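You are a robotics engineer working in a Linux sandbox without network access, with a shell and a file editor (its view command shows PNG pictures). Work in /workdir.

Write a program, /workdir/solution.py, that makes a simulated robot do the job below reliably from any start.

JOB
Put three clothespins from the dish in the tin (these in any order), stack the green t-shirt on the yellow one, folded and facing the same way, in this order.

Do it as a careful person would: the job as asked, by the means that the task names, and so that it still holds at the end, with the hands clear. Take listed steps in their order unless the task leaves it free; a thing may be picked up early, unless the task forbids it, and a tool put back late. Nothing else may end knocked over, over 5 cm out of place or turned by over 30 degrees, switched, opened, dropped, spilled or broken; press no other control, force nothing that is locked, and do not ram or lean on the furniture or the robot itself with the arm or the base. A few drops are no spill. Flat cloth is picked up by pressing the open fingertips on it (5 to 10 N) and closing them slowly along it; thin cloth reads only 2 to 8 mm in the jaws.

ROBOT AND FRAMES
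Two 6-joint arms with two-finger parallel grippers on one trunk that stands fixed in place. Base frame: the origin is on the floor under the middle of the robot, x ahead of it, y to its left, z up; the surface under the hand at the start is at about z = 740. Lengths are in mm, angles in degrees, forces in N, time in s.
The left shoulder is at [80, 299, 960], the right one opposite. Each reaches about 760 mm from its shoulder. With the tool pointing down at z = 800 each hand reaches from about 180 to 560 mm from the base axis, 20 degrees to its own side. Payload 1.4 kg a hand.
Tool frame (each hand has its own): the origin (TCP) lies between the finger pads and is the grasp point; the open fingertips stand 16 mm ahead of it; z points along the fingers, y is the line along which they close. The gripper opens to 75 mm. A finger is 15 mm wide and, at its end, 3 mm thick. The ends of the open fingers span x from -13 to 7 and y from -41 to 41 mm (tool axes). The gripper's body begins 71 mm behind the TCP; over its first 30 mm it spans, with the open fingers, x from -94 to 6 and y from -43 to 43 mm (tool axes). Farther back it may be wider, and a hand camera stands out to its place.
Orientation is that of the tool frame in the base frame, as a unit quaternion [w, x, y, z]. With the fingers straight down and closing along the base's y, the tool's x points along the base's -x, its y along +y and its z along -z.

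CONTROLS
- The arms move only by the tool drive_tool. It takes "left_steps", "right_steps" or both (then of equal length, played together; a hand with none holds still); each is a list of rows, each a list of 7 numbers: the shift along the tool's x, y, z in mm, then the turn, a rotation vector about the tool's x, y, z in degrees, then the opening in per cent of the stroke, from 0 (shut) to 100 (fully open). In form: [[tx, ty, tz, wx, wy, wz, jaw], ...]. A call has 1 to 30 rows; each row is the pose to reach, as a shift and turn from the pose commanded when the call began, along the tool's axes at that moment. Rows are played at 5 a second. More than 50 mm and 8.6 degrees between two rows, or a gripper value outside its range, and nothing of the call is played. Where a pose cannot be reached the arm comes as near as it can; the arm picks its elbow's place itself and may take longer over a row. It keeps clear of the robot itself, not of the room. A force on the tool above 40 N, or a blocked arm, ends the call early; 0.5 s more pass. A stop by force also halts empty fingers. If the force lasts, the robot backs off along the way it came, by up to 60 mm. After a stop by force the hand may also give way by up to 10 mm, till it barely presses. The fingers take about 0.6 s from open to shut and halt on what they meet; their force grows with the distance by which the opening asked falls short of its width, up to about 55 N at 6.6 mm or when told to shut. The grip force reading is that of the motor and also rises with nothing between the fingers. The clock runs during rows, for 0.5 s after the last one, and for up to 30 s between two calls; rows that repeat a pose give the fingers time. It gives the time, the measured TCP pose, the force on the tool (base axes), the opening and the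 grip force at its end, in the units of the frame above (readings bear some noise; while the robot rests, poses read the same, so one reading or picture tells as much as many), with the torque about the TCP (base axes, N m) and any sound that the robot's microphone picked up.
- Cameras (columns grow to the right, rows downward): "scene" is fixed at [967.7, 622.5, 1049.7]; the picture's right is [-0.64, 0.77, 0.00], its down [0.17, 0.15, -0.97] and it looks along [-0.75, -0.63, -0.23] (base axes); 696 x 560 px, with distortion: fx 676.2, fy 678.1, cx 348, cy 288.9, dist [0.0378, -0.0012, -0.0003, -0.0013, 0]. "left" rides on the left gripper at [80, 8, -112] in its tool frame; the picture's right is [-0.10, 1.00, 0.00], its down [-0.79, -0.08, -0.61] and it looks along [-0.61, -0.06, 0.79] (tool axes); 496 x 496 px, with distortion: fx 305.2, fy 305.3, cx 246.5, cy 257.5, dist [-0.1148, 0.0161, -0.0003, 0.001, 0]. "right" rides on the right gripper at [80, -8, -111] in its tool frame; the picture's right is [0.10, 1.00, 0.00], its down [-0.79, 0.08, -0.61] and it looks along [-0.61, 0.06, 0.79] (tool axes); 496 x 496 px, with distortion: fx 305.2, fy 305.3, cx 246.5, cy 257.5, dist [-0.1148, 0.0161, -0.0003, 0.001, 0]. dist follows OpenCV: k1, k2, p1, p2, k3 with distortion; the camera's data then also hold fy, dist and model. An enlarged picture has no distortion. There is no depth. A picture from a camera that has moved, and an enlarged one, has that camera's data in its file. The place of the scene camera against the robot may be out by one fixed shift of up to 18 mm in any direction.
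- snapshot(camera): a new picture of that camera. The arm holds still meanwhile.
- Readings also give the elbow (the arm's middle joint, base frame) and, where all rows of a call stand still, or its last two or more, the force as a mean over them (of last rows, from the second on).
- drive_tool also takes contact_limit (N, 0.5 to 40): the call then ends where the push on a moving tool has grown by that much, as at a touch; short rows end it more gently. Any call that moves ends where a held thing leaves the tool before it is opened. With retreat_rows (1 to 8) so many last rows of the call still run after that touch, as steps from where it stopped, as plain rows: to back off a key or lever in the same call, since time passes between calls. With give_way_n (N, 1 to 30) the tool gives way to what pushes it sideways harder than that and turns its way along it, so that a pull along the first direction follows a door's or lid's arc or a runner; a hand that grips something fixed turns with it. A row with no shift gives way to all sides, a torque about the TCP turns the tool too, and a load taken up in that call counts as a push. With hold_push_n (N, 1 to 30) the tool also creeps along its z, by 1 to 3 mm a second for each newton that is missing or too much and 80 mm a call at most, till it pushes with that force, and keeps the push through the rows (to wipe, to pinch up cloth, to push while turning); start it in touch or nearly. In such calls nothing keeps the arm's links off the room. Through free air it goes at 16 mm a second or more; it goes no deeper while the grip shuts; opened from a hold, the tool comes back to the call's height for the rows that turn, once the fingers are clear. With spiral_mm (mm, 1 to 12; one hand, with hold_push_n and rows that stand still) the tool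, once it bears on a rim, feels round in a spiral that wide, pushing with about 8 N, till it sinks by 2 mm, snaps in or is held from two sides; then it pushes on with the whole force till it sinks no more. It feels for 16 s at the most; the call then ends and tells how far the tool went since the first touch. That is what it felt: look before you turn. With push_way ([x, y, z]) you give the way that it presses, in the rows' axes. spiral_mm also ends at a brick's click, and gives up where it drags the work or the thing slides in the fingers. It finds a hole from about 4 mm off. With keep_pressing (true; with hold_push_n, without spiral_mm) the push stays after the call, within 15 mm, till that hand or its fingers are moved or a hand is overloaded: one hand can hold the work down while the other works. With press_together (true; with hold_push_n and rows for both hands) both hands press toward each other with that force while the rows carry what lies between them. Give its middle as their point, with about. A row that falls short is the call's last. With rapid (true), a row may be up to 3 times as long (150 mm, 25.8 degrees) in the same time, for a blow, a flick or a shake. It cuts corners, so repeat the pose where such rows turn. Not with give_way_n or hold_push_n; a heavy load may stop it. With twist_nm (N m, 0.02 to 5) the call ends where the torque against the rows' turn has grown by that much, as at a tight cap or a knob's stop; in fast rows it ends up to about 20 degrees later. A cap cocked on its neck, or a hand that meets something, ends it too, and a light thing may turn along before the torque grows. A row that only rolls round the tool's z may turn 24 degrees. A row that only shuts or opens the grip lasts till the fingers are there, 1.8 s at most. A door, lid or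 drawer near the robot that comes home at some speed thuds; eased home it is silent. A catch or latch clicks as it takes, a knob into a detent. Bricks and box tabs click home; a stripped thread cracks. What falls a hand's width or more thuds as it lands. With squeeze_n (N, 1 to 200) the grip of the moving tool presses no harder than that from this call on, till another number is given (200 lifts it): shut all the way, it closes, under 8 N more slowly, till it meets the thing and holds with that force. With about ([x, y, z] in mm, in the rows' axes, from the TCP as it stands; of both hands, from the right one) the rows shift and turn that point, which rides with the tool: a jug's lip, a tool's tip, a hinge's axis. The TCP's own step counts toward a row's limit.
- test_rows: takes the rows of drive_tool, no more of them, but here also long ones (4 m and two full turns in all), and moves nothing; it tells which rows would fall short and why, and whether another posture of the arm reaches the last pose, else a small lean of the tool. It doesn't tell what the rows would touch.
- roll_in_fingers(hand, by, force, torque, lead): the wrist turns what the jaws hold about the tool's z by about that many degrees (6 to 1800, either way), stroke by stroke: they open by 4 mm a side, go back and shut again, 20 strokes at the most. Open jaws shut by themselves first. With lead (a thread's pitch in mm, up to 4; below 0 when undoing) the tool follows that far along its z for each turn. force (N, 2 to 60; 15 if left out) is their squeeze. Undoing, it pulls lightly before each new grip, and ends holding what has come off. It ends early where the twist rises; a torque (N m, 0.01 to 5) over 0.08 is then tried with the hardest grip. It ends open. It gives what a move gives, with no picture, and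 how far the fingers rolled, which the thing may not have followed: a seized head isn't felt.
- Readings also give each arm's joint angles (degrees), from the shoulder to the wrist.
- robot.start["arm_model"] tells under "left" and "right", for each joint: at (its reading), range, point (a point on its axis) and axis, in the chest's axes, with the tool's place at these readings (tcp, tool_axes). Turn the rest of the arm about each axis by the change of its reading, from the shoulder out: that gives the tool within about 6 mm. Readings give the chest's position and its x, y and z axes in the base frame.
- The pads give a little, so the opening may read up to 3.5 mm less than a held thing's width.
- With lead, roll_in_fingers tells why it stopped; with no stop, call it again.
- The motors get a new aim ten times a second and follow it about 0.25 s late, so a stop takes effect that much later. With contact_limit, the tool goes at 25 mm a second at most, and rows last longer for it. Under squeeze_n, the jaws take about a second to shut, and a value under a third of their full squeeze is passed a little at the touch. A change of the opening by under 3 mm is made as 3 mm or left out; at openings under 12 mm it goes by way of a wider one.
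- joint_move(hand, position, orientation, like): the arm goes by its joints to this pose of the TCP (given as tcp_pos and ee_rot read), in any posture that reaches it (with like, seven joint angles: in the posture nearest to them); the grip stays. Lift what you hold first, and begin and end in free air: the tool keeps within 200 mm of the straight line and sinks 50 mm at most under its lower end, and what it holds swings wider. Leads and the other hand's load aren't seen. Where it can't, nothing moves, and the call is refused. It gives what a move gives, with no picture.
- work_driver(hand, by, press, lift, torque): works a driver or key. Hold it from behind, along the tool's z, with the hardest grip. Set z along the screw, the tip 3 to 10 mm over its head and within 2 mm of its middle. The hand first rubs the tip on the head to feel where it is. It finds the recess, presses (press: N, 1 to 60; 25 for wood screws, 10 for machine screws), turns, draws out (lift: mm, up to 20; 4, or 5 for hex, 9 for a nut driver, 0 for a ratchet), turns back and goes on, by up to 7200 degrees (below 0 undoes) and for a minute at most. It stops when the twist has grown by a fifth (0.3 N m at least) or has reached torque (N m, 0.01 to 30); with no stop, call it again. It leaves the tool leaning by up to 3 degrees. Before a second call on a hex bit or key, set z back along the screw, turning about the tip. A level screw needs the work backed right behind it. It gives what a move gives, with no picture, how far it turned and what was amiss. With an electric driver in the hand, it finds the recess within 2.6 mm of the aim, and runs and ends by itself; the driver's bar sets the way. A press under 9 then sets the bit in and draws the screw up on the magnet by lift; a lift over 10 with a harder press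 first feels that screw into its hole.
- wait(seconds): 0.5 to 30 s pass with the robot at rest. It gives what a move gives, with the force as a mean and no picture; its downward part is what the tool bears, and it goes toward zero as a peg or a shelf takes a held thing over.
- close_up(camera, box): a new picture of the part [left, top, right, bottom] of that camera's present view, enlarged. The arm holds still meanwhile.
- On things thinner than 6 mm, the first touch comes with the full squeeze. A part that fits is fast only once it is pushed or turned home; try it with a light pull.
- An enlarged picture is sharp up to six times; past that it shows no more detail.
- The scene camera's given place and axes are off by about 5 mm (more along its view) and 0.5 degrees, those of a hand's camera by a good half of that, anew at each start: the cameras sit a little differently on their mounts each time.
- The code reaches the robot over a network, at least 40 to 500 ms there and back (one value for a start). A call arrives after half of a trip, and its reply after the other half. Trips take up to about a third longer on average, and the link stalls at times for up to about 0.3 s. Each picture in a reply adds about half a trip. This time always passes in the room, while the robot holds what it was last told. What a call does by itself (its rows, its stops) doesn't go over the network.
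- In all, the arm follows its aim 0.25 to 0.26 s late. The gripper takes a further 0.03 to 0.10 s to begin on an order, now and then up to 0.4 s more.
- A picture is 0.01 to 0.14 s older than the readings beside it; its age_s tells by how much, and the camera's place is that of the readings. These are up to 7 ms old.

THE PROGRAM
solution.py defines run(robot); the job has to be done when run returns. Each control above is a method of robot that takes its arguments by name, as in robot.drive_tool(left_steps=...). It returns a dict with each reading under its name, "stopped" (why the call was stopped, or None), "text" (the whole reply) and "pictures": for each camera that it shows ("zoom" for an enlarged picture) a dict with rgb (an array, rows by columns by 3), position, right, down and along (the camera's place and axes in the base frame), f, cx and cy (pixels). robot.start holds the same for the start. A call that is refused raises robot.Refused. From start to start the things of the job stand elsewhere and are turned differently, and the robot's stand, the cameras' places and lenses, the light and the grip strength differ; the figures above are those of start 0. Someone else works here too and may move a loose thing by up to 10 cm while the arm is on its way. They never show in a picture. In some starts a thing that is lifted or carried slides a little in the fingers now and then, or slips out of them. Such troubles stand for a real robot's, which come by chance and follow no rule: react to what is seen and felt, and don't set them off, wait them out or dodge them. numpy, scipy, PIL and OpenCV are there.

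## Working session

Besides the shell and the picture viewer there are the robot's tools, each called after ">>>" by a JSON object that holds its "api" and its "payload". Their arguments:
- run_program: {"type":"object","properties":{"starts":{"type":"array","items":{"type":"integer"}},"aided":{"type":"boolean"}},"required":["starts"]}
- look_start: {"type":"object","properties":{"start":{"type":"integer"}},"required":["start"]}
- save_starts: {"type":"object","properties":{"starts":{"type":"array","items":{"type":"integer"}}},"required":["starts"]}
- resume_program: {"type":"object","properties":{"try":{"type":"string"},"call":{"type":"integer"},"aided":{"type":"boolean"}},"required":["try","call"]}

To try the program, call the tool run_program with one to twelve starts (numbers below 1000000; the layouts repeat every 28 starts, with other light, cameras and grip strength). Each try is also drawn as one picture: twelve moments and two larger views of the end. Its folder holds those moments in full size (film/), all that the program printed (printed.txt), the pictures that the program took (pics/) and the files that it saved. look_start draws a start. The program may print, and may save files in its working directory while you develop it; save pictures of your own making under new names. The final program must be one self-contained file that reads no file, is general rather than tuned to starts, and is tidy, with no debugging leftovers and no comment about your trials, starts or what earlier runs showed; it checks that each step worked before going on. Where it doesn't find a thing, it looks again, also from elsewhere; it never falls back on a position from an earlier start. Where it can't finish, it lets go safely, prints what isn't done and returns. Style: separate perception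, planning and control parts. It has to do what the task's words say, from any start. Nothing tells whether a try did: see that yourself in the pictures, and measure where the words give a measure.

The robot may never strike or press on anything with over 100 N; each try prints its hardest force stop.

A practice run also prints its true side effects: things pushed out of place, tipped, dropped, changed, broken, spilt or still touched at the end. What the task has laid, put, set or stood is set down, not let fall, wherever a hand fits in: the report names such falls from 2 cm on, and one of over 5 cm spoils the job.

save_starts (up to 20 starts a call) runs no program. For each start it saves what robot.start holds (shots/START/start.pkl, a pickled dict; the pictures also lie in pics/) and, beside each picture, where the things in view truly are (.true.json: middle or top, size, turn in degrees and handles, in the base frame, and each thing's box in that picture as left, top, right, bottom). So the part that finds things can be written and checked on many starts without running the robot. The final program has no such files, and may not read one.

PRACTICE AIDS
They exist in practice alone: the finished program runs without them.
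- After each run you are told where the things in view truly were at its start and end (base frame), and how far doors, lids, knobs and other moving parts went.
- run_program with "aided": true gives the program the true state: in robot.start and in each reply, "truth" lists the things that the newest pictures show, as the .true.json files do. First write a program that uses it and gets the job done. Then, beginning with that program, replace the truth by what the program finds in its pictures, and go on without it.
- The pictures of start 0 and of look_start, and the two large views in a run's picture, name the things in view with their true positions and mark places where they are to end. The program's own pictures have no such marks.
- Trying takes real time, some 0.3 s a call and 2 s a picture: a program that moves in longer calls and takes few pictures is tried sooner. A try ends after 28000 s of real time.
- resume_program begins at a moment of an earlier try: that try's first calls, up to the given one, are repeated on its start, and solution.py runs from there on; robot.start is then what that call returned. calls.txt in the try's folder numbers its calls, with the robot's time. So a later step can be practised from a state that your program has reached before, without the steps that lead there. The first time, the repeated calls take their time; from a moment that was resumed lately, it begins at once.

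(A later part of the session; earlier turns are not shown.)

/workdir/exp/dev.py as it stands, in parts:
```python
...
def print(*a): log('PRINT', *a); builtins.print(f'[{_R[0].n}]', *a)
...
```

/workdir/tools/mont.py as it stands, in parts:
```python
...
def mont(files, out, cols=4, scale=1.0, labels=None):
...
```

```bash
cd /workdir; cat src/60_job* exp/dev.py tools/mk.sh tools/ed.py tools/dry.py tools/ev.sh tools/show.py tools/looks.py
```

```text
# ----------------------------------------------------------------------------
# The job's steps
# ----------------------------------------------------------------------------

class PinJob:
    """Moves three pins into the tin."""

    COUNT = 3

    def __init__(self, worker):
        self.worker, self.arms, self.scene = worker, worker.arms, worker.scene

    def do(self):
        placed = 0
        for _ in range(3 * self.COUNT):
            loose, inside = self.overlook()
            if placed >= self.COUNT or not loose:
                break
            try:
                self.move(min(loose, key=lambda pin: pin.middle[0]), placed)
                placed += 1
            except Failure as trouble:
                print(f"Trying again: {trouble}.")
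                self.back_off()
        if inside < 0.55 * self.COUNT:
            raise Failure("not all three clothespins are seen in the tin")

    def overlook(self):
        """The pins outside of the tin, and how many pins' worth of red is in it."""
        tin, dish = self.scene.tin.middle, self.scene.dish.middle
        self.worker.make_room(["left"])
        views = [self.worker.view_from("left", (tin[0] + 30, (tin[1] + dish[1]) / 2, 990), 12, 0)]
        self.find_tin(views)
        loose = [pin for pin in find_pins(views[0]) if self.scene.tin.distance(pin.middle) > 0]
        return loose, pins_inside(views[0], self.scene.tin)

    def find_tin(self, views):
        """Brings the tin's place up to date, with more views if it does not seem to be where it was."""
        known, hand = self.scene.tin, views[0].hand
        tin = find_container(views, TIN, around(known.middle, 130), 0.3)
        if tin is None or np.linalg.norm(tin.middle - known.middle) > 12:
            for across, yaw in ((70, -30), (-70, 30)):
                pose = looking(hand, at_height(known.middle + [10, across], 950), 0, yaw)
                self.arms.move({hand: [pose._replace(opening=self.arms.aim[hand].opening)]}, rest=1)
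                views = views + [self.worker.view(hand)]
            tin = find_container(views, TIN, around(known.middle, 160), 0.55)
        if tin is None:
            raise Failure("the tin is not to be seen")
        self.scene.tin = tin._replace(yaw=known.yaw + wrap(tin.yaw - known.yaw, 180))

    def move(self, pin, number):
        hand, grip = self.aim_at(pin)
        arms = self.arms
        arms.move({hand: [shifted(grip, UP * 30)]})
        arms.move({hand: [grip]}, speed=70, rest=1)
        if arms.point(hand)[2] > grip.point[2] + 7:
            raise Failure("a finger came down on a clothespin")
        arms.move({hand: [shifted(grip, grip.axes[:, 0] * (k % 2) * 1.5, 0.0) for k in range(1, 9)]}, squeeze_n=25)
        arms.move({hand: [shifted(grip, UP * 70, 0.0)]}, speed=150)
        self.check_grip(hand)
        arms.move({hand: [shifted(plan_pin_place(hand, self.scene.tin, number), UP * 85)]}, speed=180, rest=1)
        self.find_tin([self.worker.view(hand)])
        place = self.worker.level(hand, plan_pin_place(hand, self.scene.tin, number))
        arms.move({hand: [shifted(place, UP * 60), shifted(place, UP * 20)]}, speed=110, rest=1)
        self.check_grip(hand)
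        if arms.point(hand)[2] > place.point[2] + 26:
            raise Failure("the clothespin did not go into the tin")
        arms.move({hand: [place]}, speed=50, rest=1)
        opening = arms.opening(hand) + 11
        arms.move({hand: [shifted(place, UP * dz, opening) for dz in (1.5, 0, 1.5, 25, 100)]}, squeeze_n=200)

    def aim_at(self, pin):
        """Hovers over a pin till a look from there finds it under the fingers."""
        for _ in range(4):
            hand, grip = plan_pin_grip(pin, [self.scene.tin])
            self.worker.make_room([hand])
            self.arms.move({hand: [shifted(self.worker.level(hand, grip), UP * 95, STROKE)]}, rest=1)
            seen = [other for other in find_pins(self.worker.view(hand)) if self.scene.tin.distance(other.middle) > 0]
            if not seen:
                break
            expected, pin = pin, min(seen, key=lambda other: np.linalg.norm(other.middle - pin.middle))
            hand_now, grip = plan_pin_grip(pin, [self.scene.tin])
            if hand_now == hand and np.linalg.norm(pin.middle - expected.middle) < 25:
                return hand, self.worker.level(hand, grip)
        raise Failure("a clothespin is not where it was")

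    def check_grip(self, hand):
        if not 6 < self.arms.opening(hand) < 27:
            raise Failure("the hand holds no clothespin")

    def back_off(self):
        """Sets down a pin that is still held, on the free table, and lifts the hands."""
        arms = self.arms
        for hand in self.worker.holders():
            spot = np.array([self.scene.tin.middle[0] + 60, self.scene.lane()[1] - 60])
            down = self.worker.level(hand, tips_at(spot, TABLE_Z + 4, tool_axes(bearing(hand, spot))))
            arms.move({hand: [arms.step(hand, UP * 70), shifted(down, UP * 90), down]}, speed=100)
        arms.move({hand: [arms.step(hand, UP * dz, max(arms.opening(hand), 30)) for dz in (2, 0, max(900 - arms.aim[hand].point[2], 2))]
                   for hand in HANDS}, squeeze_n=200)


class ShirtJob:
    """Spreads the green shirt face down, folds it and lays it on the pile."""

    DIAGONAL = 440.0        # least taut gap from a sleeve to the far hem corner
    SIDE_FOLD, HEM_FOLD = 92.0, 82.0    # half widths at the chest and at the hem
    HEM_TRAVEL = 290.0
    PILE_IN_REACH = -345.0  # both hands reach a pile up to this y

    def __init__(self, worker):
        self.worker, self.arms, self.scene = worker, worker.arms, worker.scene
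        self.bed, self.home = plan_bed(self.scene), None

    def do(self):
        for attempt in range(12):
            try:
                shirt, flat = self.spread(attempt)
                self.fold_sides(shirt, flat)
                packet = self.fold_hem(flat)
                self.stack(packet)
                return
            except Failure as trouble:
                print(f"Trying again: {trouble}.")
                self.worker.put_down()
        raise Failure("the green t-shirt is not folded and stacked")

    # Spreading

    def spread(self, attempt):
        """Works on the shirt till it lies flat and face down on its bed."""
        worker, hem_lays = self.worker, 0
        for _ in range(8):
            shirt = worker.look_at_shirt()
            flat, misfit = fit_flat(shirt, self.scene.calibration.near_edge(shirt.middle[1]))
            is_open = shirt.area > 85000 and misfit < 30000
            if is_open and shirt.shows_print():
                self.open_up(shirt, *plan_cross_pick_up(shirt, flat, self.scene.obstacles()))
                hem_lays = 0
            elif misfit < 2000 and np.linalg.norm(flat.outline() - self.bed.outline(), axis=1).max() < 45:
                return shirt, flat
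            elif is_open and hem_lays < 2:
                self.lay_by_hem(shirt, flat)
                hem_lays += 1
            else:
                self.open_up(shirt, *plan_pick_up(shirt, self.scene.obstacles(), attempt % 3))
                hem_lays = 0
        raise Failure("the t-shirt does not come flat")

    def open_up(self, shirt, holder, pinch):
        """Finds a diagonal by taking the lowest corner in turns, lays that out, and then lays the shirt by its sleeves."""
        worker = self.worker
        middle = np.array([470.0, np.clip(self.scene.lane_middle(), -70, 70)])
        worker.hang_up(holder, pinch, shirt)
        for turns_left in range(4, -1, -1):
            gap = worker.take_lowest(holder)
            worker.carry_abreast([(middle, 1270, np.clip(0.75 * gap, 200, 330), 80, 80)])
            if gap > 300:
                gap = worker.stretch(middle, 1270, gap - 20, 80, 80)
            if gap > self.DIAGONAL or not turns_left:
                break
            worker.hand_over(holder, gap)
            holder = OTHER[holder]
        self.lay_by_sleeves(worker.lay_toward(gap, 310, 320, self.bed, 80))

    def lay_by_sleeves(self, ends):
        """On a shirt laid by its diagonal, one sleeve is the far tip and the other is the end further from it."""
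        worker, shirt = self.worker, self.worker.look_at_shirt()
        far = shirt.tip(heading(0))
        ends = {hand: shirt.nearest(end + [-25, SIDE[hand] * 40]) for hand, end in ends.items()}
        near_hand = max(HANDS, key=lambda hand: np.linalg.norm(ends[hand] - far))
        tips = {near_hand: ends[near_hand], OTHER[near_hand]: far}
        worker.pinch({hand: plan_tip_pinch(hand, shirt, tip, self.scene.obstacles()) for hand, tip in tips.items()})
        middle = np.array([470.0, self.scene.lane_middle()])
        worker.carry_abreast([(middle, 1000, 280, 30), (middle, 1250, 300, 75)])
        worker.lay_toward(worker.stretch(middle, 1250, 325, 75), 370, 285, self.bed)

    def lay_by_hem(self, shirt, flat):
        worker, bed, (along, across) = self.worker, self.bed, flat.axes()
        worker.pinch({hand: plan_tip_pinch(hand, shirt, shirt.tip(along + 0.8 * SIDE[hand] * across), self.scene.obstacles())
                      for hand in HANDS})
        worker.carry_abreast([(bed.place(260, 0), 950, 220, 30), (bed.place(110, 0), 1190, 220, 45)])
        worker.lay_away(worker.stretch(bed.place(110, 0), 1190, 235, 45), bed)

    # Folding

    def fold_sides(self, shirt, flat):
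        hem = shirt.edge(flat.place(340, 0), flat.axes()[0])
        for hand in HANDS:
            self.fold_in(hand, shirt, flat, hem - flat.axes()[0] * 22, self.HEM_FOLD, opening=28.0, inset=6, rise=0.9, sweep=22)
        for hand in HANDS:
            self.fold_in(hand, shirt, flat, hem - flat.axes()[0] * 305, self.SIDE_FOLD, opening=36.0, inset=10, rise=0.65, sweep=45)

    def fold_in(self, hand, shirt, flat, middle, half_width, opening, inset, rise, sweep):
        """Folds the edge that lies abreast of a place on the shirt's middle line in, along a line at half_width."""
        outward = flat.axes()[1] * SIDE[hand]
        pinch = plan_pinch(hand, shirt.edge(middle, outward) - outward * inset, -outward, opening,
                           flat.yaw, 25, self.scene.obstacles(), deepest=60)
        self.worker.pinch({hand: pinch})
        travel = 2 * ((pinch.spot - middle) @ outward - half_width) - 16
        self.worker.fold_over({hand: -outward * travel}, rise, 6, sweep, opening * 2 / 3)

    def fold_hem(self, flat):
        """Folds the strip's hem toward the collar; gives the box round the packet."""
        worker, (along, across) = self.worker, flat.axes()
        strip = worker.look_at_shirt(TABLE_Z + 10)
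        if not 150 < strip.box(flat.yaw).size[1] < 220:
            raise Failure("the t-shirt's sides are not folded in")
        outward = {hand: unit(along + across * SIDE[hand]) for hand in HANDS}
        worker.pinch({hand: plan_pinch(hand, strip.tip(way) - way * 18, -way, 50.0, flat.yaw - SIDE[hand] * 45, 10,
                                       self.scene.obstacles(), least_lean=39) for hand, way in outward.items()})
        worker.fold_over({hand: -along * self.HEM_TRAVEL for hand in HANDS}, 0.65, 14, 45, 24.0,
                         {hand: tool_axes(flat.yaw - SIDE[hand] * 80, 36) for hand in HANDS})
        return flat.yaw

    # Stacking

    def stack(self, yaw):
        self.find_pile()
        self.home = self.home or self.scene.pile
        if self.scene.pile.middle[1] < self.PILE_IN_REACH - 10:
            self.worker.push(self.scene.pile, heading(93) * (self.PILE_IN_REACH + 5 - self.scene.pile.middle[1]))
            self.find_pile()
        self.turn_onto_pile(self.worker.look_at_shirt(TABLE_Z + 15), yaw)
        way_home = self.home.middle - self.scene.pile.middle
        if np.linalg.norm(way_home) > 12:
            self.worker.push(self.scene.pile, way_home + unit(way_home) * 4)
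            self.scene.pile = self.scene.pile._replace(middle=self.home.middle)
        self.check_stack()

    def views_of_pile(self):
        self.worker.make_room(["right"])
        pile = self.scene.pile
        return [self.worker.view_from("right", at_height(pile.place(along, across), 1010), 0, pile.yaw + yaw)
                for along, across, yaw in ((-10, 0, 0), (50, 50, -20), (50, -50, 20))]

    def find_pile(self):
        pile = find_slab(self.views_of_pile(), "yellow", PILE, around(self.scene.pile.middle, 200), 0.3)
        if pile is None:
            raise Failure("the yellow t-shirt is not to be seen")
        self.scene.pile = pile

    def turn_onto_pile(self, packet, yaw):
        """Lifts the packet by the corners of its fold, and lays it on the pile with its front up."""
        worker, pile = self.worker, self.scene.pile
        along, across = heading(yaw), heading(yaw + 90)
        fold = packet.edge(packet.middle, along)
        spots = {hand: packet.edge(fold - along * 25, across * SIDE[hand]) + along * 13 - across * SIDE[hand] * 20 for hand in HANDS}
        middle, gap = sum(spots.values()) / 2, np.linalg.norm(spots["left"] - spots["right"])
        if not 110 < gap < 180:
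            raise Failure("the t-shirt is not folded square")
        worker.pinch({hand: Pinch(resting_on(spot, TABLE_Z, tool_axes(yaw - SIDE[hand] * 90, 28), 50.0), spot, 0)
                      for hand, spot in spots.items()})

        def carry(stations, speed):
            worker.carry({hand: [tips_at(spot + heading(way + 90) * SIDE[hand] * gap / 2, z, tool_axes(way - SIDE[hand] * 90, 28))
                                 for spot, z, way in stations] for hand in HANDS}, speed=speed)

        carry([(middle - along * back, TABLE_Z + height, yaw) for back, height in ((35, 90), (100, 190), (150, 260), (130, 315))], 150)
        carry([(pile.place(ahead - 92, 0), pile.top + height, pile.yaw)
               for ahead, height in ((210, 275), (210, 228), (178, 186), (92, 112), (25, 42), (0, 14))], 120)
        worker.let_go({hand: -heading(pile.yaw) * 22 for hand in HANDS}, 30.0)

    def check_stack(self):
        pile = self.scene.pile
        shirt = find_shirt(self.views_of_pile(), pile.top + 12)
        if shirt is None:
            raise Failure("the green t-shirt is not on the pile")
        box = shirt.box(pile.yaw)
        print("stack", pile.local(box.middle), box.size)


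def run(robot):
    worker = Worker(robot)
    try:
        worker.survey()
        PinJob(worker).do()
        ShirtJob(worker).do()
    except (Failure, robot.Refused) as trouble:
        print(f"Not done: {trouble}.")
    worker.put_down()
    worker.make_room([])


# ---- development harness ----
import pickle, time, builtins, traceback, sys
np.set_printoptions(precision=1, suppress=True, linewidth=200)
CAP = [620]
_LOG = open('log.txt', 'w'); _R = [None]; _N = [0]
def log(*a): builtins.print(*a, file=_LOG, flush=True)
def print(*a): log('PRINT', *a); builtins.print(f'[{_R[0].n}]', *a)
def who(k=2): return sys._getframe(k).f_code.co_name
def tr():
    t = _R[0].truth.get('green t-shirt')
    return t and {k: t.get(k) for k in ('own_corners', 'neck', 'lies_open', 'top_z')}
class Recorder:
    def __init__(s, robot):
        s.robot, s.start, s.Refused, s.calls, s.last = robot, robot.start, robot.Refused, [], robot.start
        s.truth = {t['name']: t for t in robot.start.get('truth', [])}; s.t0 = time.time(); s.n = 0
        pickle.dump({k: v for k, v in robot.start.items() if k != 'pictures'}, open('start.pkl', 'wb'))
    def __getattr__(s, name):
        def call(**kw):
            if s.last['time_s'] - s.start['time_s'] > CAP[0]: raise RuntimeError('time cap')
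            try: rep = getattr(s.robot, name)(**kw)
            except s.Refused as e: log('REFUSED', name, e); raise
            s.n += 1
            for t in rep.get('truth', []): s.truth[t['name']] = t
            if 'left_tcp_pos' in rep:
                s.last = rep; st = [f.name for f in traceback.extract_stack() if f.name not in ('move', '_play', 'call', 'carry', 'carry_abreast', 'wrapped')][-2:]
                log(f"#{s.n} t={rep['time_s']} real={time.time()-s.t0:.0f} {'/'.join(st)} r{max([len(v) for k, v in kw.items() if k.endswith('_steps')] + [0])}",
                    *[f"{h[0].upper()} {np.array(rep[h+'_tcp_pos']).round()} w{rep[h+'_grip_width']} F{np.linalg.norm(rep[h+'_wrist_force']):.0f}" for h in HANDS if h + '_steps' in kw], rep['stopped'] or '')
            s.calls.append((name, kw, {k: v for k, v in rep.items() if k != 'pictures'},
                            {c: {k: v for k, v in p.items() if k != 'rgb'} for c, p in rep.get('pictures', {}).items()}))
            return rep
        return call
    def dump(s): pickle.dump(s.calls, open('log.pkl', 'wb'))
def ortho(views, z=745):
    acc, wt = 0, 0
    for v in views:
        L = from_above(v, np.dstack([cv2.distanceTransform(v.clear.astype(np.uint8), cv2.DIST_L2, 3).clip(0, 25) / 25, v.rgb]), z)
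        w = L[..., 0] * np.exp(-np.linalg.norm(GRID - v.position[:2], axis=-1) / 25.)
        acc = acc + L[..., 1:] * w[..., None]; wt = wt + w
    return np.ascontiguousarray((acc / np.maximum(wt, 1e-30)[..., None])[..., ::-1].astype(np.uint8))
def after(owner, name, hook):
    old = owner[name] if isinstance(owner, dict) else getattr(owner, name)
    def wrapped(*a, **k):
        r = old(*a, **k)
        try: hook(r, *a, **k)
        except Exception: log('hook', name, traceback.format_exc()[-400:])
        return r
    owner.__setitem__(name, wrapped) if isinstance(owner, dict) else setattr(owner, name, wrapped)
_TOP = {}
def _save_top(): cv2.imwrite(_TOP['file'], _TOP['im'][::-1, ::-1][60:380, _TOP['c'] - 160:_TOP['c'] + 160])
def _mark(p, c=(0, 255, 255)):
    if _TOP: cv2.drawMarker(_TOP['im'], tuple(int(x) for x in grid_cells(np.array(p)[:2])), c, cv2.MARKER_CROSS, 8, 1); _save_top()
def _on_shirt(sil, views, z):
    if sil is None: return log('LOOK none')
    tag = [f.name for f in traceback.extract_stack() if f.name not in ('wrapped', 'look_at_shirt', '_on_shirt')][-1]
    _N[0] += 1; im = ortho(views, z); t = tr()
    cv2.polylines(im, [grid_cells(sil.outline).astype(np.int32)], True, (255, 255, 255), 1)
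    if t and t['own_corners']:
        for p, c in zip(t['own_corners'] + [t['neck']], [(255, 0, 0), (255, 200, 0), (0, 0, 255), (255, 0, 255), (0, 0, 0)]):
            cv2.circle(im, tuple(int(c) for c in grid_cells(np.array(p[:2]))), 3, c, 1)
    _TOP.update(im=im, file=f'top{_N[0]:02d}_{tag}.jpg', c=int(np.clip(660 - grid_cells(sil.middle)[0], 160, 500))); _save_top()
    pickle.dump(dict(mask=np.packbits(sil.mask), emblem=np.packbits(sil.emblem), unseen=np.packbits(sil.unseen), truth=t, n=_R[0].n), open(f'top{_N[0]:02d}_{tag}.pkl', 'wb'))
    log('LOOK', _N[0], tag, 'call', _R[0].n, 'area', round(sil.area), 'middle', sil.middle, 'emblem', sil.emblem.sum() * 4, t)
def _on_flat(r, *a):
    log('FLAT', r)
    if _TOP and r[1] < 40000: cv2.polylines(_TOP['im'], [grid_cells(r[0].outline()).astype(np.int32)], True, (255, 0, 255), 1); _save_top()
def _on_corner(p, views, holder, height):
    ims = []; log('CORNER', p, 'holder', holder, tr())
    for v in views:
        im = np.ascontiguousarray(v.rgb[..., ::-1]); m = shirt_masks(v)[0]; im[m & ~shrunk(m, 1)] = 255
        if p is not None: cv2.circle(im, tuple(int(c) for c in v.pixels(p)), 6, (0, 0, 255), 2)
        ims.append(cv2.resize(im[::-1, ::-1], (330, 330), interpolation=cv2.INTER_AREA))
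    _N[0] += 1; cv2.imwrite(f'air{_N[0]:02d}.jpg', np.hstack(ims))
_SCENE = []
def peek(tag, p, half=170, cam='scene'):
    r = _R[0]
    if cam == 'scene':
        if not _SCENE: _SCENE.append(r.snapshot(camera='scene')['pictures']['scene'])
        c = _SCENE[0]
    else: c = r.snapshot(camera=cam)['pictures'][cam]
    l = (np.array(p, float) - c['position']) @ np.column_stack([c['right'], c['down'], c['along']]); H, W = c['rgb'].shape[:2]
    q = l[:2] / l[2]; q = q * (1 + c['dist'][0] * q @ q)
    u, v = q * c['f'] + [c['cx'], c['cy']]; rad = min(half / l[2] * c['f'], W / 2 - 2)
    u, v = np.clip(u, rad, W - rad), np.clip(v, rad * .75, H - rad * .75)
    im = r.close_up(camera=cam, box=[int(u - rad), int(v - .75 * rad), int(u + rad), int(v + .75 * rad)])['pictures']['zoom']['rgb']
    _N[0] += 1; cv2.imwrite(f'z{_N[0]:02d}_{tag}.jpg', im[..., ::-1] if cam == 'scene' else im[::-1, ::-1, ::-1])
def final_views(job):
    a = job.arms; pile = job.scene.pile
    for k, (dx, dy, z, lean, yaw) in enumerate([(-20, 0, 1010, 0, 0), (0, 170, 900, 30, -90)]):
        a.move({'right': [Step(at_height(pile.place(dx, dy), z), tool_axes(pile.yaw + yaw, lean), STROKE)]}, rest=1)
        peek(f'pile{k}', at_height(pile.middle, 795), 175, 'right')
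    log('FINAL', _R[0].truth.get('green t-shirt'), _R[0].truth.get('folded yellow t-shirt'))
def instrument():
    G = globals()
    after(G, 'find_shirt', _on_shirt); after(G, 'fit_flat', _on_flat); after(G, 'lowest_corner', _on_corner)
    after(G, 'lowest_height', lambda r, v, h: log('LOW', r, h))
    after(G, 'plan_bed', lambda r, s: log('BED', r))
    after(G, 'find_pins', lambda r, v: log('PINS', [(p.middle, round(p.yaw)) for p in r], [(t['centre'], t['yaw']) for t in _R[0].calls[-1][2].get('truth', []) if t['name'] == 'clothespin']))
    after(G, 'pins_inside', lambda r, v, t: log('INSIDE', round(r, 2)))
    after(G, 'fit_outline', lambda r, *a: log('FIT', r[0].size, r[0].middle, r[0].yaw, round(r[1], 2)))
    after(Worker, 'survey', lambda r, w: (log('CAL', w.scene.calibration.error, w.scene.calibration.table, 'lane', w.scene.lane(), _R[0].truth), pickle.dump(
        dict({n: getattr(w.scene, n) and tuple(getattr(w.scene, n)) for n in ('tin', 'dish', 'pile', 'basket')}, table=w.scene.calibration.table, error=w.scene.calibration.error, colour=w.scene.calibration.table_colour), open('scene.pkl', 'wb'))))
    after(Worker, 'stretch', lambda r, *a: log('TAUT', round(r), tr()))
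    after(Worker, 'take_lowest', lambda r, *a: log('LENGTH', round(r)))
    old = Worker.pinch
    def wrapped(self, P):
        for h, p in P.items():
            if p: _mark(p.spot); log('PINCH', h, p.spot, p.cost)
        return old(self, P)
    Worker.pinch = wrapped
    after(ShirtJob, 'check_stack', lambda r, j, *a: final_views(j))
_run = run
def run(robot):
    rec = _R[0] = Recorder(robot); instrument()
    try: globals().get('go', _run)(rec)
    except Exception: log(traceback.format_exc()); builtins.print(traceback.format_exc()[-300:])
    finally: rec.dump()
#!/bin/bash
cd /workdir; cat src/[0-9]*.py "$@" > solution.py; python3 -c "import ast;ast.parse(open('solution.py').read())"
def sub(f,a,b):
    f='/workdir/src/'+f if not f.startswith(('/','exp','tools')) else f
    p=open(f).read(); assert p.count(a)==1,(f,p.count(a),a); open(f,'w').write(p.replace(a,b))
def between(f,a,b,new):
    f='/workdir/src/'+f if not f.startswith(('/','exp','tools')) else f
    p=open(f).read(); i=p.index(a); j=p.index(b,i+1) if b else len(p); open(f,'w').write(p[:i]+new+p[j:])
"""kinematic dry run of the whole job on the saved layouts, with scripted perception"""
__name__='x'; exec(open('/workdir/tools/scenes.py').read())
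import traceback
st=pickle.load(open('/workdir/shots/1/start.pkl','rb'))
class Fake:
    class Refused(Exception): pass
    def __init__(s):
        s.start=st; s.r=dict(st); s.t=0; s.limit=470; s.w=18; s.P={h:(np.array(st[h+'_tcp_pos'],float),Rotation.from_quat(np.roll(st[h+'_ee_rot'],-1)).as_matrix()) for h in HANDS}
    def drive_tool(s,**kw):
        r=dict(s.r); n=len(kw.get('left_steps') or kw['right_steps']); track={h:[s.P[h]]*n for h in HANDS}
        who='/'.join([f.name for f in traceback.extract_stack() if f.name not in('move','_play','drive_tool','carry','carry_abreast')][-2:])
        for h in HANDS:
            rows=kw.get(h+'_steps')
            if rows is None: continue
            assert 1<=len(rows)<=30 and len(rows)==n; p,R=s.P[h]; a,B=np.zeros(3),np.eye(3); track[h]=[]
            for w in rows:
                b,C=np.array(w[:3]),twist(w[3:6]); k=3 if kw.get('rapid') else 1
                assert np.linalg.norm(b-a)<=50*k and np.linalg.norm(twist_between(B,C))<=8.6*k,who; a,B=b,C
                if not reachable(h,p+R@a,R@B,-1): print('  edge',who,h,p+R@a,joint_angles(h,p+R@a,R@B))
                track[h].append((p+R@a,R@B))
            s.P[h]=(p+R@a,R@B); r[h+'_ee_rot']=list(np.roll(Rotation.from_matrix(R@B).as_quat(),1)); r[h+'_grip_width']=max(s.w,w[6]*.75)
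        best=999; hit=set()
        for L,Rr in zip(track['left'],track['right']):
            A,B=hand_points(Step(*L,40)),hand_points(Step(*Rr,40)); best=min(best,np.linalg.norm(A[::3,None]-B[::3],axis=-1).min())
            for P in (A,B):
                for b in s.scene.obstacles():
                    if np.any((b.distance(P)==0)&(P[:,2]<b.top)): hit.add(int(b.size[0]))
        if best<50: print('  near',who,round(best))
        if hit and not any(k in who for k in('do/mv','push','turn_onto')): print('  hit',who,hit)
        for h in HANDS: r[h+'_tcp_pos']=list(s.P[h][0])
        g=r['left_tcp_pos'][1]-r['right_tcp_pos'][1]
        if 'stretch' in who and g>s.limit: r['left_tcp_pos'][1]-=g-s.limit
        s.t+=n/5+.8; r['time_s']=round(s.t,1); r['stopped']=None; s.r=r; return r
def poly(pts,emblem=False):
    m=cv2.fillPoly(np.zeros(GRID.shape[:2],np.uint8),[np.round(grid_cells(np.array(pts,float))).astype(np.int32)],1)>0
    return Silhouette(m,m&emblem,m&False)
class V:
    def __init__(s,h): s.hand=h
Worker.view=lambda s,h:V(h)
def vf(s,h,*a): s.arms.move({h:[looking(h,*a)]},rest=1); return V(h)
Worker.view_from=vf
def main(s):
    global find_pins,find_container,pins_inside,lowest_height,lowest_corner,find_slab,find_shirt
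    f=Fake(); w=Worker(f); sc=w.scene=f.scene=scene_of(s); y=sc.lane_middle(); bed=plan_bed(sc)
    for pair in FIRST_VIEWPOINTS+MORE_VIEWPOINTS: w.arms.move({h:[looking(h,*p)] for h,p in zip(HANDS,pair)})
    pins=[PIN._replace(middle=sc.dish.place(k*52,0),yaw=sc.dish.yaw+90) for k in(-1,0,1)]
    find_pins=lambda v:list(pins); find_container=lambda *a:sc.tin; pins_inside=lambda *a:3-len(pins)
    om=PinJob.move
    def mv(j,p,n): om(j,p,n); pins.pop(0)
    PinJob.move=mv; PinJob(w).do(); PinJob.move=om; t1=f.t; f.w=4
    L=iter([250,380,500]+[500]*9); cur=[0]
    def lowest_height(v,h): cur[0]=cur[0] or next(L); return h[2]-cur[0]
    def lowest_corner(v,h,z): c=cur[0]; cur[0]=0; f.limit=c-20; return h-[0,0,c-20]
    R=lambda a,b,c:[bed.place(*q) for q in((a,c),(b,c),(b,-c),(a,-c))]
    e=min(480,sc.lane()[1]-sc.lane()[0]-60)/2+20
    e=min(e,235); diag=lambda g:poly([(310,bed.place(85,0)[1]+e),(310,bed.place(85,0)[1]-e),bed.place(390,60*g)])
    seq=[(poly([(490,y)+95*heading(a) for a in range(0,360,30)]),0),(diag(1),400),(poly(bed.outline()-[10,0],True),0),(diag(-1),400),(poly((bed.outline()-bed.place(200,0))*[1,.88]+bed.place(190,0)),270),(poly(bed.outline()),0),(poly([bed.place(*q) for q in((0,92),(200,92),(425,66),(425,-66),(200,-92),(0,-92))]),0),(poly(R(0,235,92)),0)]
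    def look(s,z=0):
        for x,height,lean in((290,1060,8),(480,1050,22)): s.arms.move({h:[looking(h,(x,y+SIDE[h]*135,height),lean,0)] for h in HANDS})
        sil,f.limit=seq.pop(0); return sil
    Worker.look_at_shirt=look; op=Worker.push
    def push(s,b,sh): op(s,b,sh); sc.pile=b._replace(middle=b.middle+sh)
    Worker.push=push
    find_slab=lambda *a:sc.pile; find_shirt=lambda *a:poly(sc.pile.corners())
    op2=Worker.pinch
    def pinch(s,P):
        if any(p is None or p.cost>45 for p in P.values()): print('  pinch',sys._getframe(1).f_code.co_name,{h:p and (p.spot,p.cost) for h,p in P.items()})
        op2(s,P)
    Worker.pinch=pinch
    j=ShirtJob(w)
    try:
        shirt,flat=j.spread(0); j.fold_sides(shirt,flat); j.stack(j.fold_hem(flat)); w.put_down(); w.make_room([])
    except Failure: print(traceback.format_exc()[-500:])
    Worker.push=op; Worker.pinch=op2; print('start',s,'pins',round(t1),'all',round(f.t))
for s in map(int,sys.argv[1:]) if sys.argv[1:] else sorted(S): main(s)
#!/bin/bash
# events of the shirt part
sed -n '/^BED/,$p' $1/log.txt | grep -v '^FIT' | grep -v '^#' | grep -v '^  ' | sed -e "s/'own_corners'://; s/'top_z'.*//; s/\.0\([],]\)/\1/g; s/, /,/g; s/np.float64//; s/'lies_open'//; s/'neck'/n/" | cut -c1-${2:-220}
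"""show.py RUN_DIR [out] [cols] [size]: all debug pictures of one try, in order"""
import sys,glob,cv2,re; sys.path.insert(0,'/workdir/tools'); from mont import mont
R=sys.argv[1]; out=sys.argv[2] if len(sys.argv)>2 else 'v/a.jpg'; cols=int(sys.argv[3]) if len(sys.argv)>3 else 5; S=int(sys.argv[4]) if len(sys.argv)>4 else 320
F=sorted(glob.glob(R+'/top*.jpg')+glob.glob(R+'/z*.jpg')+glob.glob(R+'/air*.jpg'),key=lambda f:int(re.search(r'(\d+)',f.split('/')[-1]).group(1)))
ims=[]
for f in F:
    im=cv2.imread(f)
    if '/air' in f: im=im[:,660:]
    k=S/max(im.shape[:2]); ims.append(cv2.resize(im,None,fx=k,fy=k,interpolation=cv2.INTER_AREA))
mont(ims,out,cols,1.0,[f.split('/')[-1][:-4] for f in F])
"""exec after load.py: looks(run) -> [(tag, views, truth)], scene"""
import re
def scene_of(run):
    d=pickle.load(open(run+'/scene.pkl','rb')); sc=Scene.__new__(Scene); cal=sc.calibration=Calibration.__new__(Calibration)
    cal.table,cal.error,cal.table_colour=d['table'],d['error'],d['colour']
    for n in ('tin','dish','pile','basket'): setattr(sc,n,d[n] and Box(*d[n]))
    return sc
def looks(run):
    V,_=load(run); sc=scene_of(run); out=[]
    for f in sorted(glob.glob(run+'/top*.pkl')):
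        d=pickle.load(open(f,'rb'))
        if 'check' in f: continue
        vs=[v for v in V if v.n<=d['n']][-4:]
        out.append((run[-2:].strip('t')+'/'+os.path.basename(f)[3:5],[sc.calibration.refine(v) for v in vs],d['truth']))
    return out,sc
def sil_of(f):
    d=pickle.load(open(f,'rb')); u=lambda k:np.unpackbits(d[k])[:GRID[...,0].size].reshape(GRID.shape[:2])>0
    return Silhouette(u('mask'),u('emblem'),u('unseen')),d['truth']
```

View /workdir/start0/pics/000_scene.png

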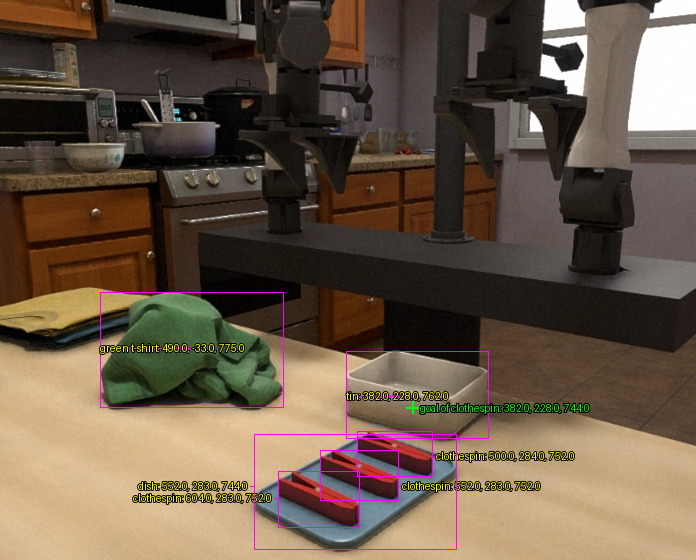

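```bash
cd /workdir; ls runs | tail -15; python3 tools/show.py runs/020_start1 v/a.jpg 6 300; python3 tools/show.py runs/020_start15 v/b.jpg 6 300; tools/ev.sh runs/020_start1 | head -60
```

```text
019_start4
019_start6
019_start9
020_start0
020_start1
020_start12
020_start15
020_start19
020_start2
020_start23
020_start26
020_start27
020_start4
020_start6
020_start9
BED Flat(collar=array([242.1,-72.5]),yaw=8)
LOOK 1 spread call 65 area 25704 middle [494.4 -32.2] emblem 0 { [[566,-25,741],[494,-34,741],[438,69,741],[542,-106,741]],n: [403,-7,745],: 0.21,
FLAT (Flat(collar=array([378.6, 38.1]),yaw=(17.496075820370518)),96692.0)
PINCH right [447.4  60.1] 12
LOW 811.7 [ 450.5 -117.6 1276.7]
CORNER [ 402.2 -148.3  949. ] holder [ 449.2 -117.  1380.4] { [[406,-145,903],[465,-134,1051],[441,-103,1387],[494,-82,928]],n: [429,-159,1158],: 0.1,
LENGTH 435
TAUT 477 { [[502,209,1237],[462,-33,1080],[468,-292,1281],[490,38,984]],n: [485,-200,1086],: 0.2,
LOOK 3 lay_by_sleeves call 94 area 85292 middle [473.1 -63.6] emblem 2576 { [[335,156,752],[517,-13,742],[313,-244,744],[647,54,750]],n: [546,-186,742],: 0.62,
PINCH right [ 341.8 -239.7] 137
PINCH left [639.   44.5] 36
TAUT 433 { [[486,29,976],[492,-261,1007],[472,-252,1233],[489,166,1244]],n: [526,-84,1190],: 0.2,
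LOOK 4 spread call 112 area 85932 middle [435.5 -75.3] emblem 0 { [[553,76,754],[548,-240,751],[266,-223,735],[295,144,766]],n: [410,-74,751],: 0.62,
FLAT (Flat(collar=array([159.8,-55.1]),yaw=(-5.605456503882598)),5680.0)
PINCH left [558.9  42.8] 21
PINCH right [ 546.8 -222.9] 28
TAUT 291 { [[344,99,1175],[344,-201,1192],[354,-232,865],[365,118,854]],n: [345,-61,794],: 0.15,
LOOK 5 spread call 128 area 131392 middle [470.2 -42.9] emblem 0 { [[624,140,755],[676,-159,753],[359,-251,750],[365,133,741]],n: [262,-66,737],: 0.9,
FLAT (Flat(collar=array([262.7,-61.9]),yaw=(6.033440505826895)),1768.0)
PINCH left [643.4 122.1] 33
PINCH right [ 672.5 -152.3] 36
PINCH left [358.6 124.2] 0
PINCH right [ 396.  -228.8] 119
LOOK 6 fold_hem call 158 area 75248 middle [480.3 -41.8] emblem 0 { [[625,28,761],[661,-38,762],[382,-74,766],[418,-33,756]],n: [271,-51,742],: 0.55,
PINCH left [648.7  58. ] 39
PINCH right [682.  -74.7] 48
LOOK 7 stack call 176 area 44100 middle [399.7 -49.6] emblem 0 { [[343,6,758],[339,-100,754],[379,-73,756],[423,-29,752]],n: [278,-48,742],: 0.31,
PINCH left [492.2  35.6] 0
PINCH right [ 508.6 -119.5] 0
LOOK 8 check_stack call 190 area 39192 middle [ 440.7 -344.8] emblem 3612 { [[477,-268,791],[439,-478,757],[487,-366,793],[465,-335,792]],n: [549,-343,757],: 0.34,
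PRINT stack [8.8 1.4] [209.2 214.2]
FINAL {'name': 'green t-shirt','centre': [428,-348,792],'corners': [[332,-441,812],[549,-445,775],[546,-247,756],[327,-254,791]],
```

View /workdir/v/a.jpg

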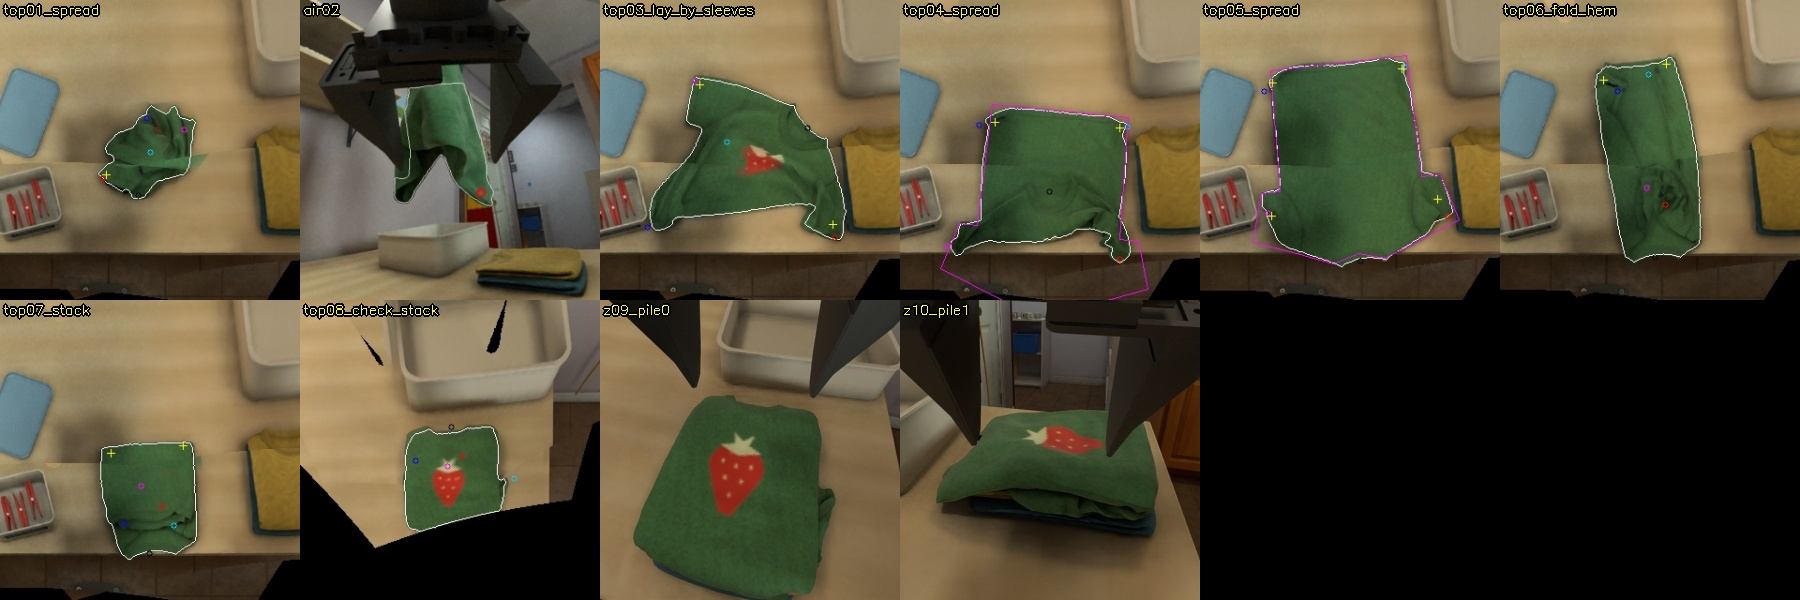

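View /workdir/v/b.jpg

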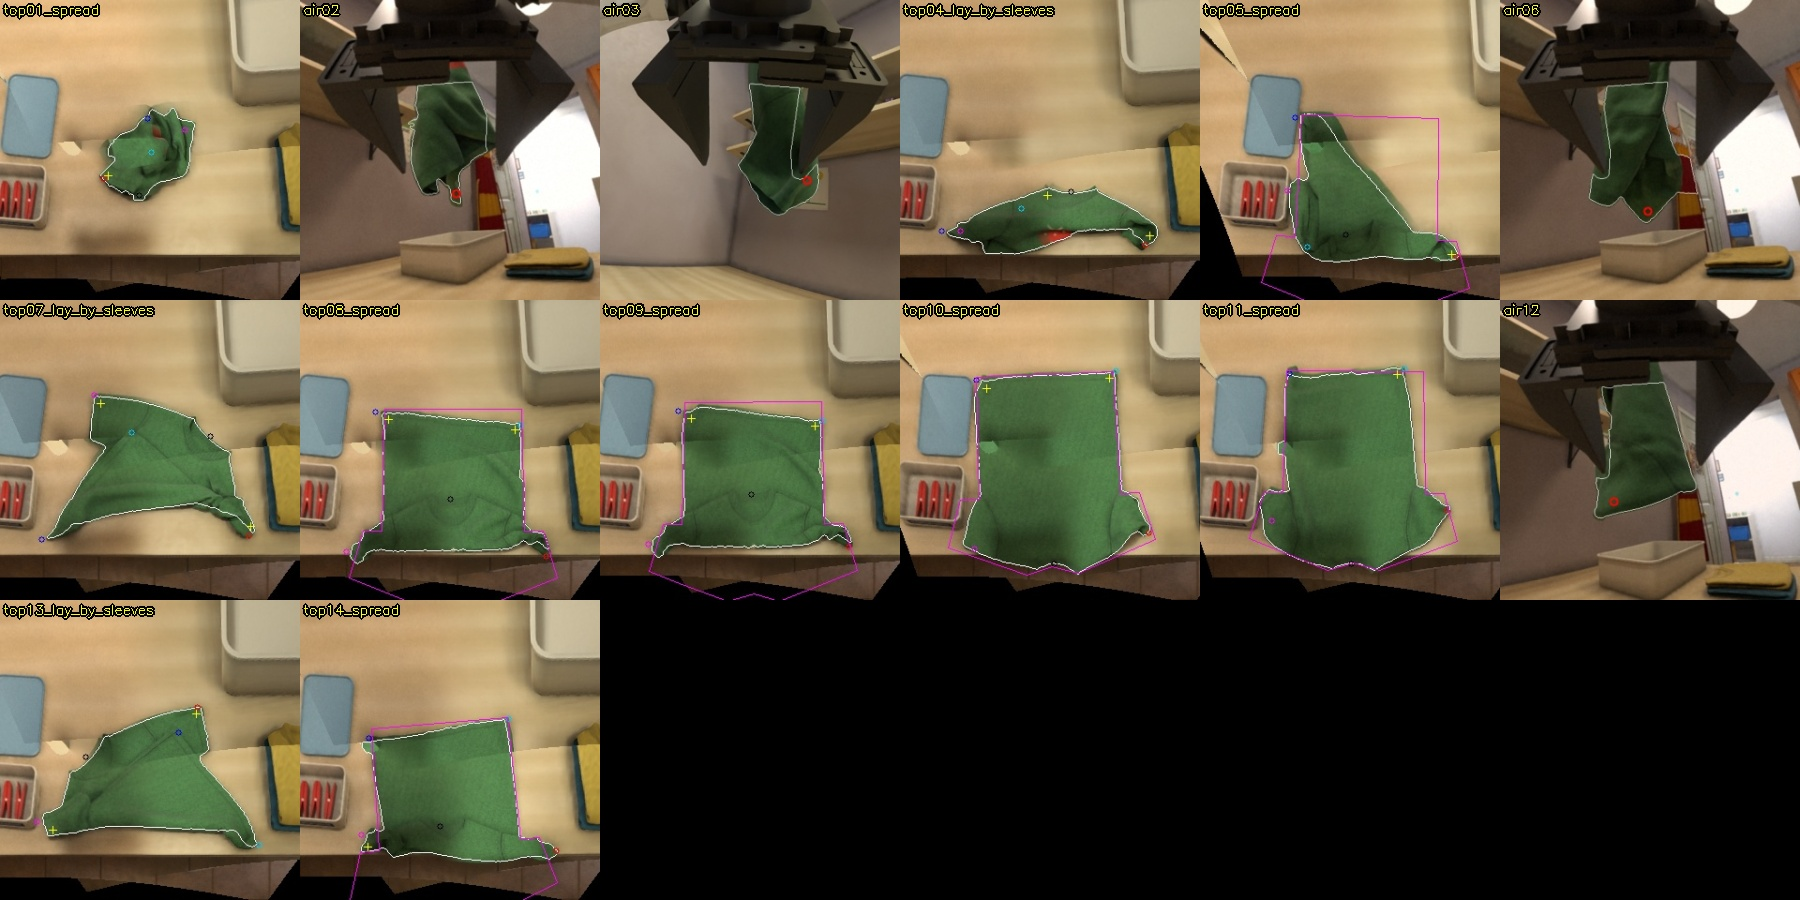

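```bash
cd /workdir; grep -n '^#1[2-9][0-9]' runs/020_start1/log.txt | cut -c1-170 | sed -n 9,75p; ls runs/020_start1/pics | tail -22; python3 - <<'E'
import cv2,glob,sys
sys.path.insert(0,'tools'); from mont import mont
F=sorted(glob.glob('runs/020_start1/pics/*.png'))
print(len(F))
E
```

```text
133:#132 t=218.9 real=781 pinch/shut r6 L [638. 119. 772.] w2.7 F2 
134:#133 t=220.9 real=791 fold_in/fold_over r7 L [647.  18. 778.] w2.7 F11 
135:#134 t=223.3 real=801 fold_over/let_go r9 L [583.   4. 946.] w18.7 F2 
137:#135 t=225.9 real=802 pinch/make_room r10 L [ 300.  356. 1001.] w75.1 F1 
138:#136 t=229.2 real=805 fold_in/pinch r13 R [ 662. -151.  807.] w27.9 F6 
139:#137 t=230.3 real=809 fold_in/pinch r3 R [ 663. -151.  754.] w27.9 F2 
140:#138 t=232.2 real=818 pinch/shut r6 R [ 663. -153.  759.] w2.4 F4 
141:#139 t=234.1 real=827 fold_in/fold_over r7 R [654. -67. 767.] w2.4 F1 
142:#140 t=236.6 real=839 fold_over/let_go r9 R [595. -66. 939.] w18.4 F4 
144:#141 t=239.4 real=841 pinch/make_room r11 R [ 302. -444.  998.] w75.1 F3 
145:#142 t=241.8 real=844 fold_in/pinch r9 L [358. 124. 802.] w36.0 F2 
146:#143 t=243.0 real=849 fold_in/pinch r3 L [359. 122. 757.] w36.0 F14 
147:#144 t=245.3 real=865 pinch/shut r6 L [358. 123. 762.] w4.4 F2 
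148:#145 t=247.3 real=878 fold_in/fold_over r7 L [375. -26. 772.] w4.4 F8 
149:#146 t=249.5 real=890 fold_over/let_go r8 L [371. -54. 941.] w24.1 F9 
151:#147 t=252.6 real=894 pinch/make_room r9 L [ 302.  355. 1001.] w75.1 F4 
152:#148 t=255.0 real=896 fold_in/pinch r9 R [ 383. -227.  802.] w36.0 F3 
153:#149 t=256.2 real=900 fold_in/pinch r3 R [ 384. -228.  751.] w36.0 F3 
154:#150 t=258.0 real=909 pinch/shut r6 R [ 384. -228.  758.] w2.0 F5 
155:#151 t=260.0 real=919 fold_in/fold_over r7 R [366. -69. 767.] w2.0 F4 
156:#152 t=262.4 real=930 fold_over/let_go r9 R [308. -39. 934.] w24.1 F2 
157:#153 t=264.4 real=932 fold_hem/look_at_shirt r7 L [ 289.   86. 1058.] w75.1 F4 R [ 291. -182. 1060.] w75.1 F2 
158:#156 t=266.3 real=936 fold_hem/look_at_shirt r5 L [ 480.   89. 1048.] w75.1 F5 R [ 476. -184. 1051.] w75.1 F2 
162:#159 t=269.7 real=941 fold_hem/pinch r10 L [642.  64. 803.] w50.0 F2 R [674. -80. 800.] w49.6 F4 
163:#160 t=270.9 real=946 fold_hem/pinch r3 L [652.  58. 767.] w50.0 F14 R [674. -82. 753.] w49.6 F10 
164:#161 t=272.8 real=958 pinch/shut r6 L [643.  61. 773.] w4.1 F3 R [674. -81. 760.] w3.4 F11 
165:#162 t=276.2 real=981 fold_hem/fold_over r14 L [360.  34. 790.] w4.1 F3 R [ 393. -112.  777.] w3.1 F3 
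166:#163 t=278.6 real=994 fold_over/let_go r9 L [316.  85. 955.] w24.1 F3 R [ 367. -170.  947.] w24.1 F3 
167:#164 t=281.6 real=997 views_of_pile/make_room r12 L [ 299.  354. 1000.] w74.8 F3 
168:#165 t=284.6 real=1001 views_of_pile/view_from r12 R [ 414. -354. 1010.] w75.1 F4 
169:#167 t=286.4 real=1004 views_of_pile/view_from r4 R [ 471. -300. 1010.] w75.1 F9 
170:#169 t=288.3 real=1007 views_of_pile/view_from r6 R [ 482. -399. 1010.] w75.1 F7 
172:#171 t=292.9 real=1014 stack/look_at_shirt r8 L [ 293.   89. 1060.] w74.8 F3 R [ 290. -180. 1061.] w75.1 F1 
173:#174 t=294.7 real=1017 stack/look_at_shirt r5 L [ 481.   88. 1052.] w74.8 F5 R [ 477. -180. 1048.] w75.1 F4 
177:#177 t=299.3 real=1023 turn_onto_pile/pinch r15 L [490.  44. 805.] w50.0 F1 R [ 509. -126.  803.] w51.7 F3 
178:#178 t=300.5 real=1029 turn_onto_pile/pinch r3 L [491.  42. 763.] w50.0 F21 R [ 508. -125.  760.] w51.7 F13 
179:#179 t=302.3 real=1045 pinch/shut r6 L [489.  38. 770.] w4.8 F2 R [ 505. -125.  766.] w6.1 F5 
180:#180 t=305.5 real=1067 stack/turn_onto_pile r12 L [ 363.   30. 1068.] w4.8 F3 R [ 381. -140. 1069.] w6.1 F1 
181:#181 t=312.2 real=1115 stack/turn_onto_pile r30 L [ 348. -279.  832.] w4.1 F9 R [ 362. -439.  826.] w5.4 F3 
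182:#182 t=313.0 real=1122 stack/turn_onto_pile r1 L [ 342. -283.  822.] w4.1 F10 R [ 351. -441.  813.] w5.8 F6 
183:#183 t=315.4 real=1140 turn_onto_pile/let_go r9 L [ 310. -216.  978.] w30.3 F5 R [ 342. -486.  981.] w29.6 F3 
184:#184 t=318.6 real=1143 views_of_pile/make_room r13 L [ 302.  352. 1000.] w75.1 F1 
185:#185 t=321.2 real=1146 views_of_pile/view_from r10 R [ 421. -350. 1008.] w74.8 F4 
186:#187 t=322.8 real=1148 views_of_pile/view_from r4 R [ 476. -297. 1011.] w74.8 F9 
187:#189 t=324.7 real=1151 views_of_pile/view_from r6 R [ 484. -396. 1010.] w74.8 F4 
190:#191 t=326.9 real=1154 <lambda>/final_views r4 R [ 411. -353. 1009.] w74.8 F2 
191:#194 t=330.3 real=1160 <lambda>/final_views r13 R [ 415. -181.  899.] w74.8 F2 
193:#197 t=331.7 real=1163 run/put_down r3 R [ 415. -179.  957.] w39.8 F3 
194:#198 t=332.7 real=1164 run/put_down r2 L [ 301.  355. 1006.] w40.1 F2 
195:#199 t=333.5 real=1165 run/make_room r1 L [300. 355. 999.] w75.1 F0 
203_left.json
203_left.png
204_right.json
204_right.png
206_left.json
206_left.png
207_right.json
207_right.png
219_right.json
219_right.png
221_right.json
221_right.png
223_right.json
223_right.png
225_right.json
225_right.png
226_zoom.json
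226_zoom.png
228_right.json
228_right.png
229_zoom.json
229_zoom.png
63
```

```bash
cd /workdir; ls runs/020_start1/pics/*.png | tail -26 | tr '\n' ' '; python3 - <<'E'
import cv2,glob,sys
sys.path.insert(0,'tools'); from mont import mont
F=sorted(glob.glob('runs/020_start1/pics/*.png'))
import numpy as np
sel=F[-17:-13]+F[-10:-6]
ims=[np.ascontiguousarray(cv2.imread(f)[::-1,::-1]) for f in sel]
mont(ims,'v/a.jpg',4,0.95,[f.split('/')[-1] for f in sel])
E
```

```text
runs/020_start1/pics/131_left.png runs/020_start1/pics/132_right.png runs/020_start1/pics/134_left.png runs/020_start1/pics/135_right.png runs/020_start1/pics/149_left.png runs/020_start1/pics/150_right.png runs/020_start1/pics/152_left.png runs/020_start1/pics/153_right.png runs/020_start1/pics/183_left.png runs/020_start1/pics/184_right.png runs/020_start1/pics/186_left.png runs/020_start1/pics/187_right.png runs/020_start1/pics/197_right.png runs/020_start1/pics/199_right.png runs/020_start1/pics/201_right.png runs/020_start1/pics/203_left.png runs/020_start1/pics/204_right.png runs/020_start1/pics/206_left.png runs/020_start1/pics/207_right.png runs/020_start1/pics/219_right.png runs/020_start1/pics/221_right.png runs/020_start1/pics/223_right.png runs/020_start1/pics/225_right.png runs/020_start1/pics/226_zoom.png runs/020_start1/pics/228_right.png runs/020_start1/pics/229_zoom.png 
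```

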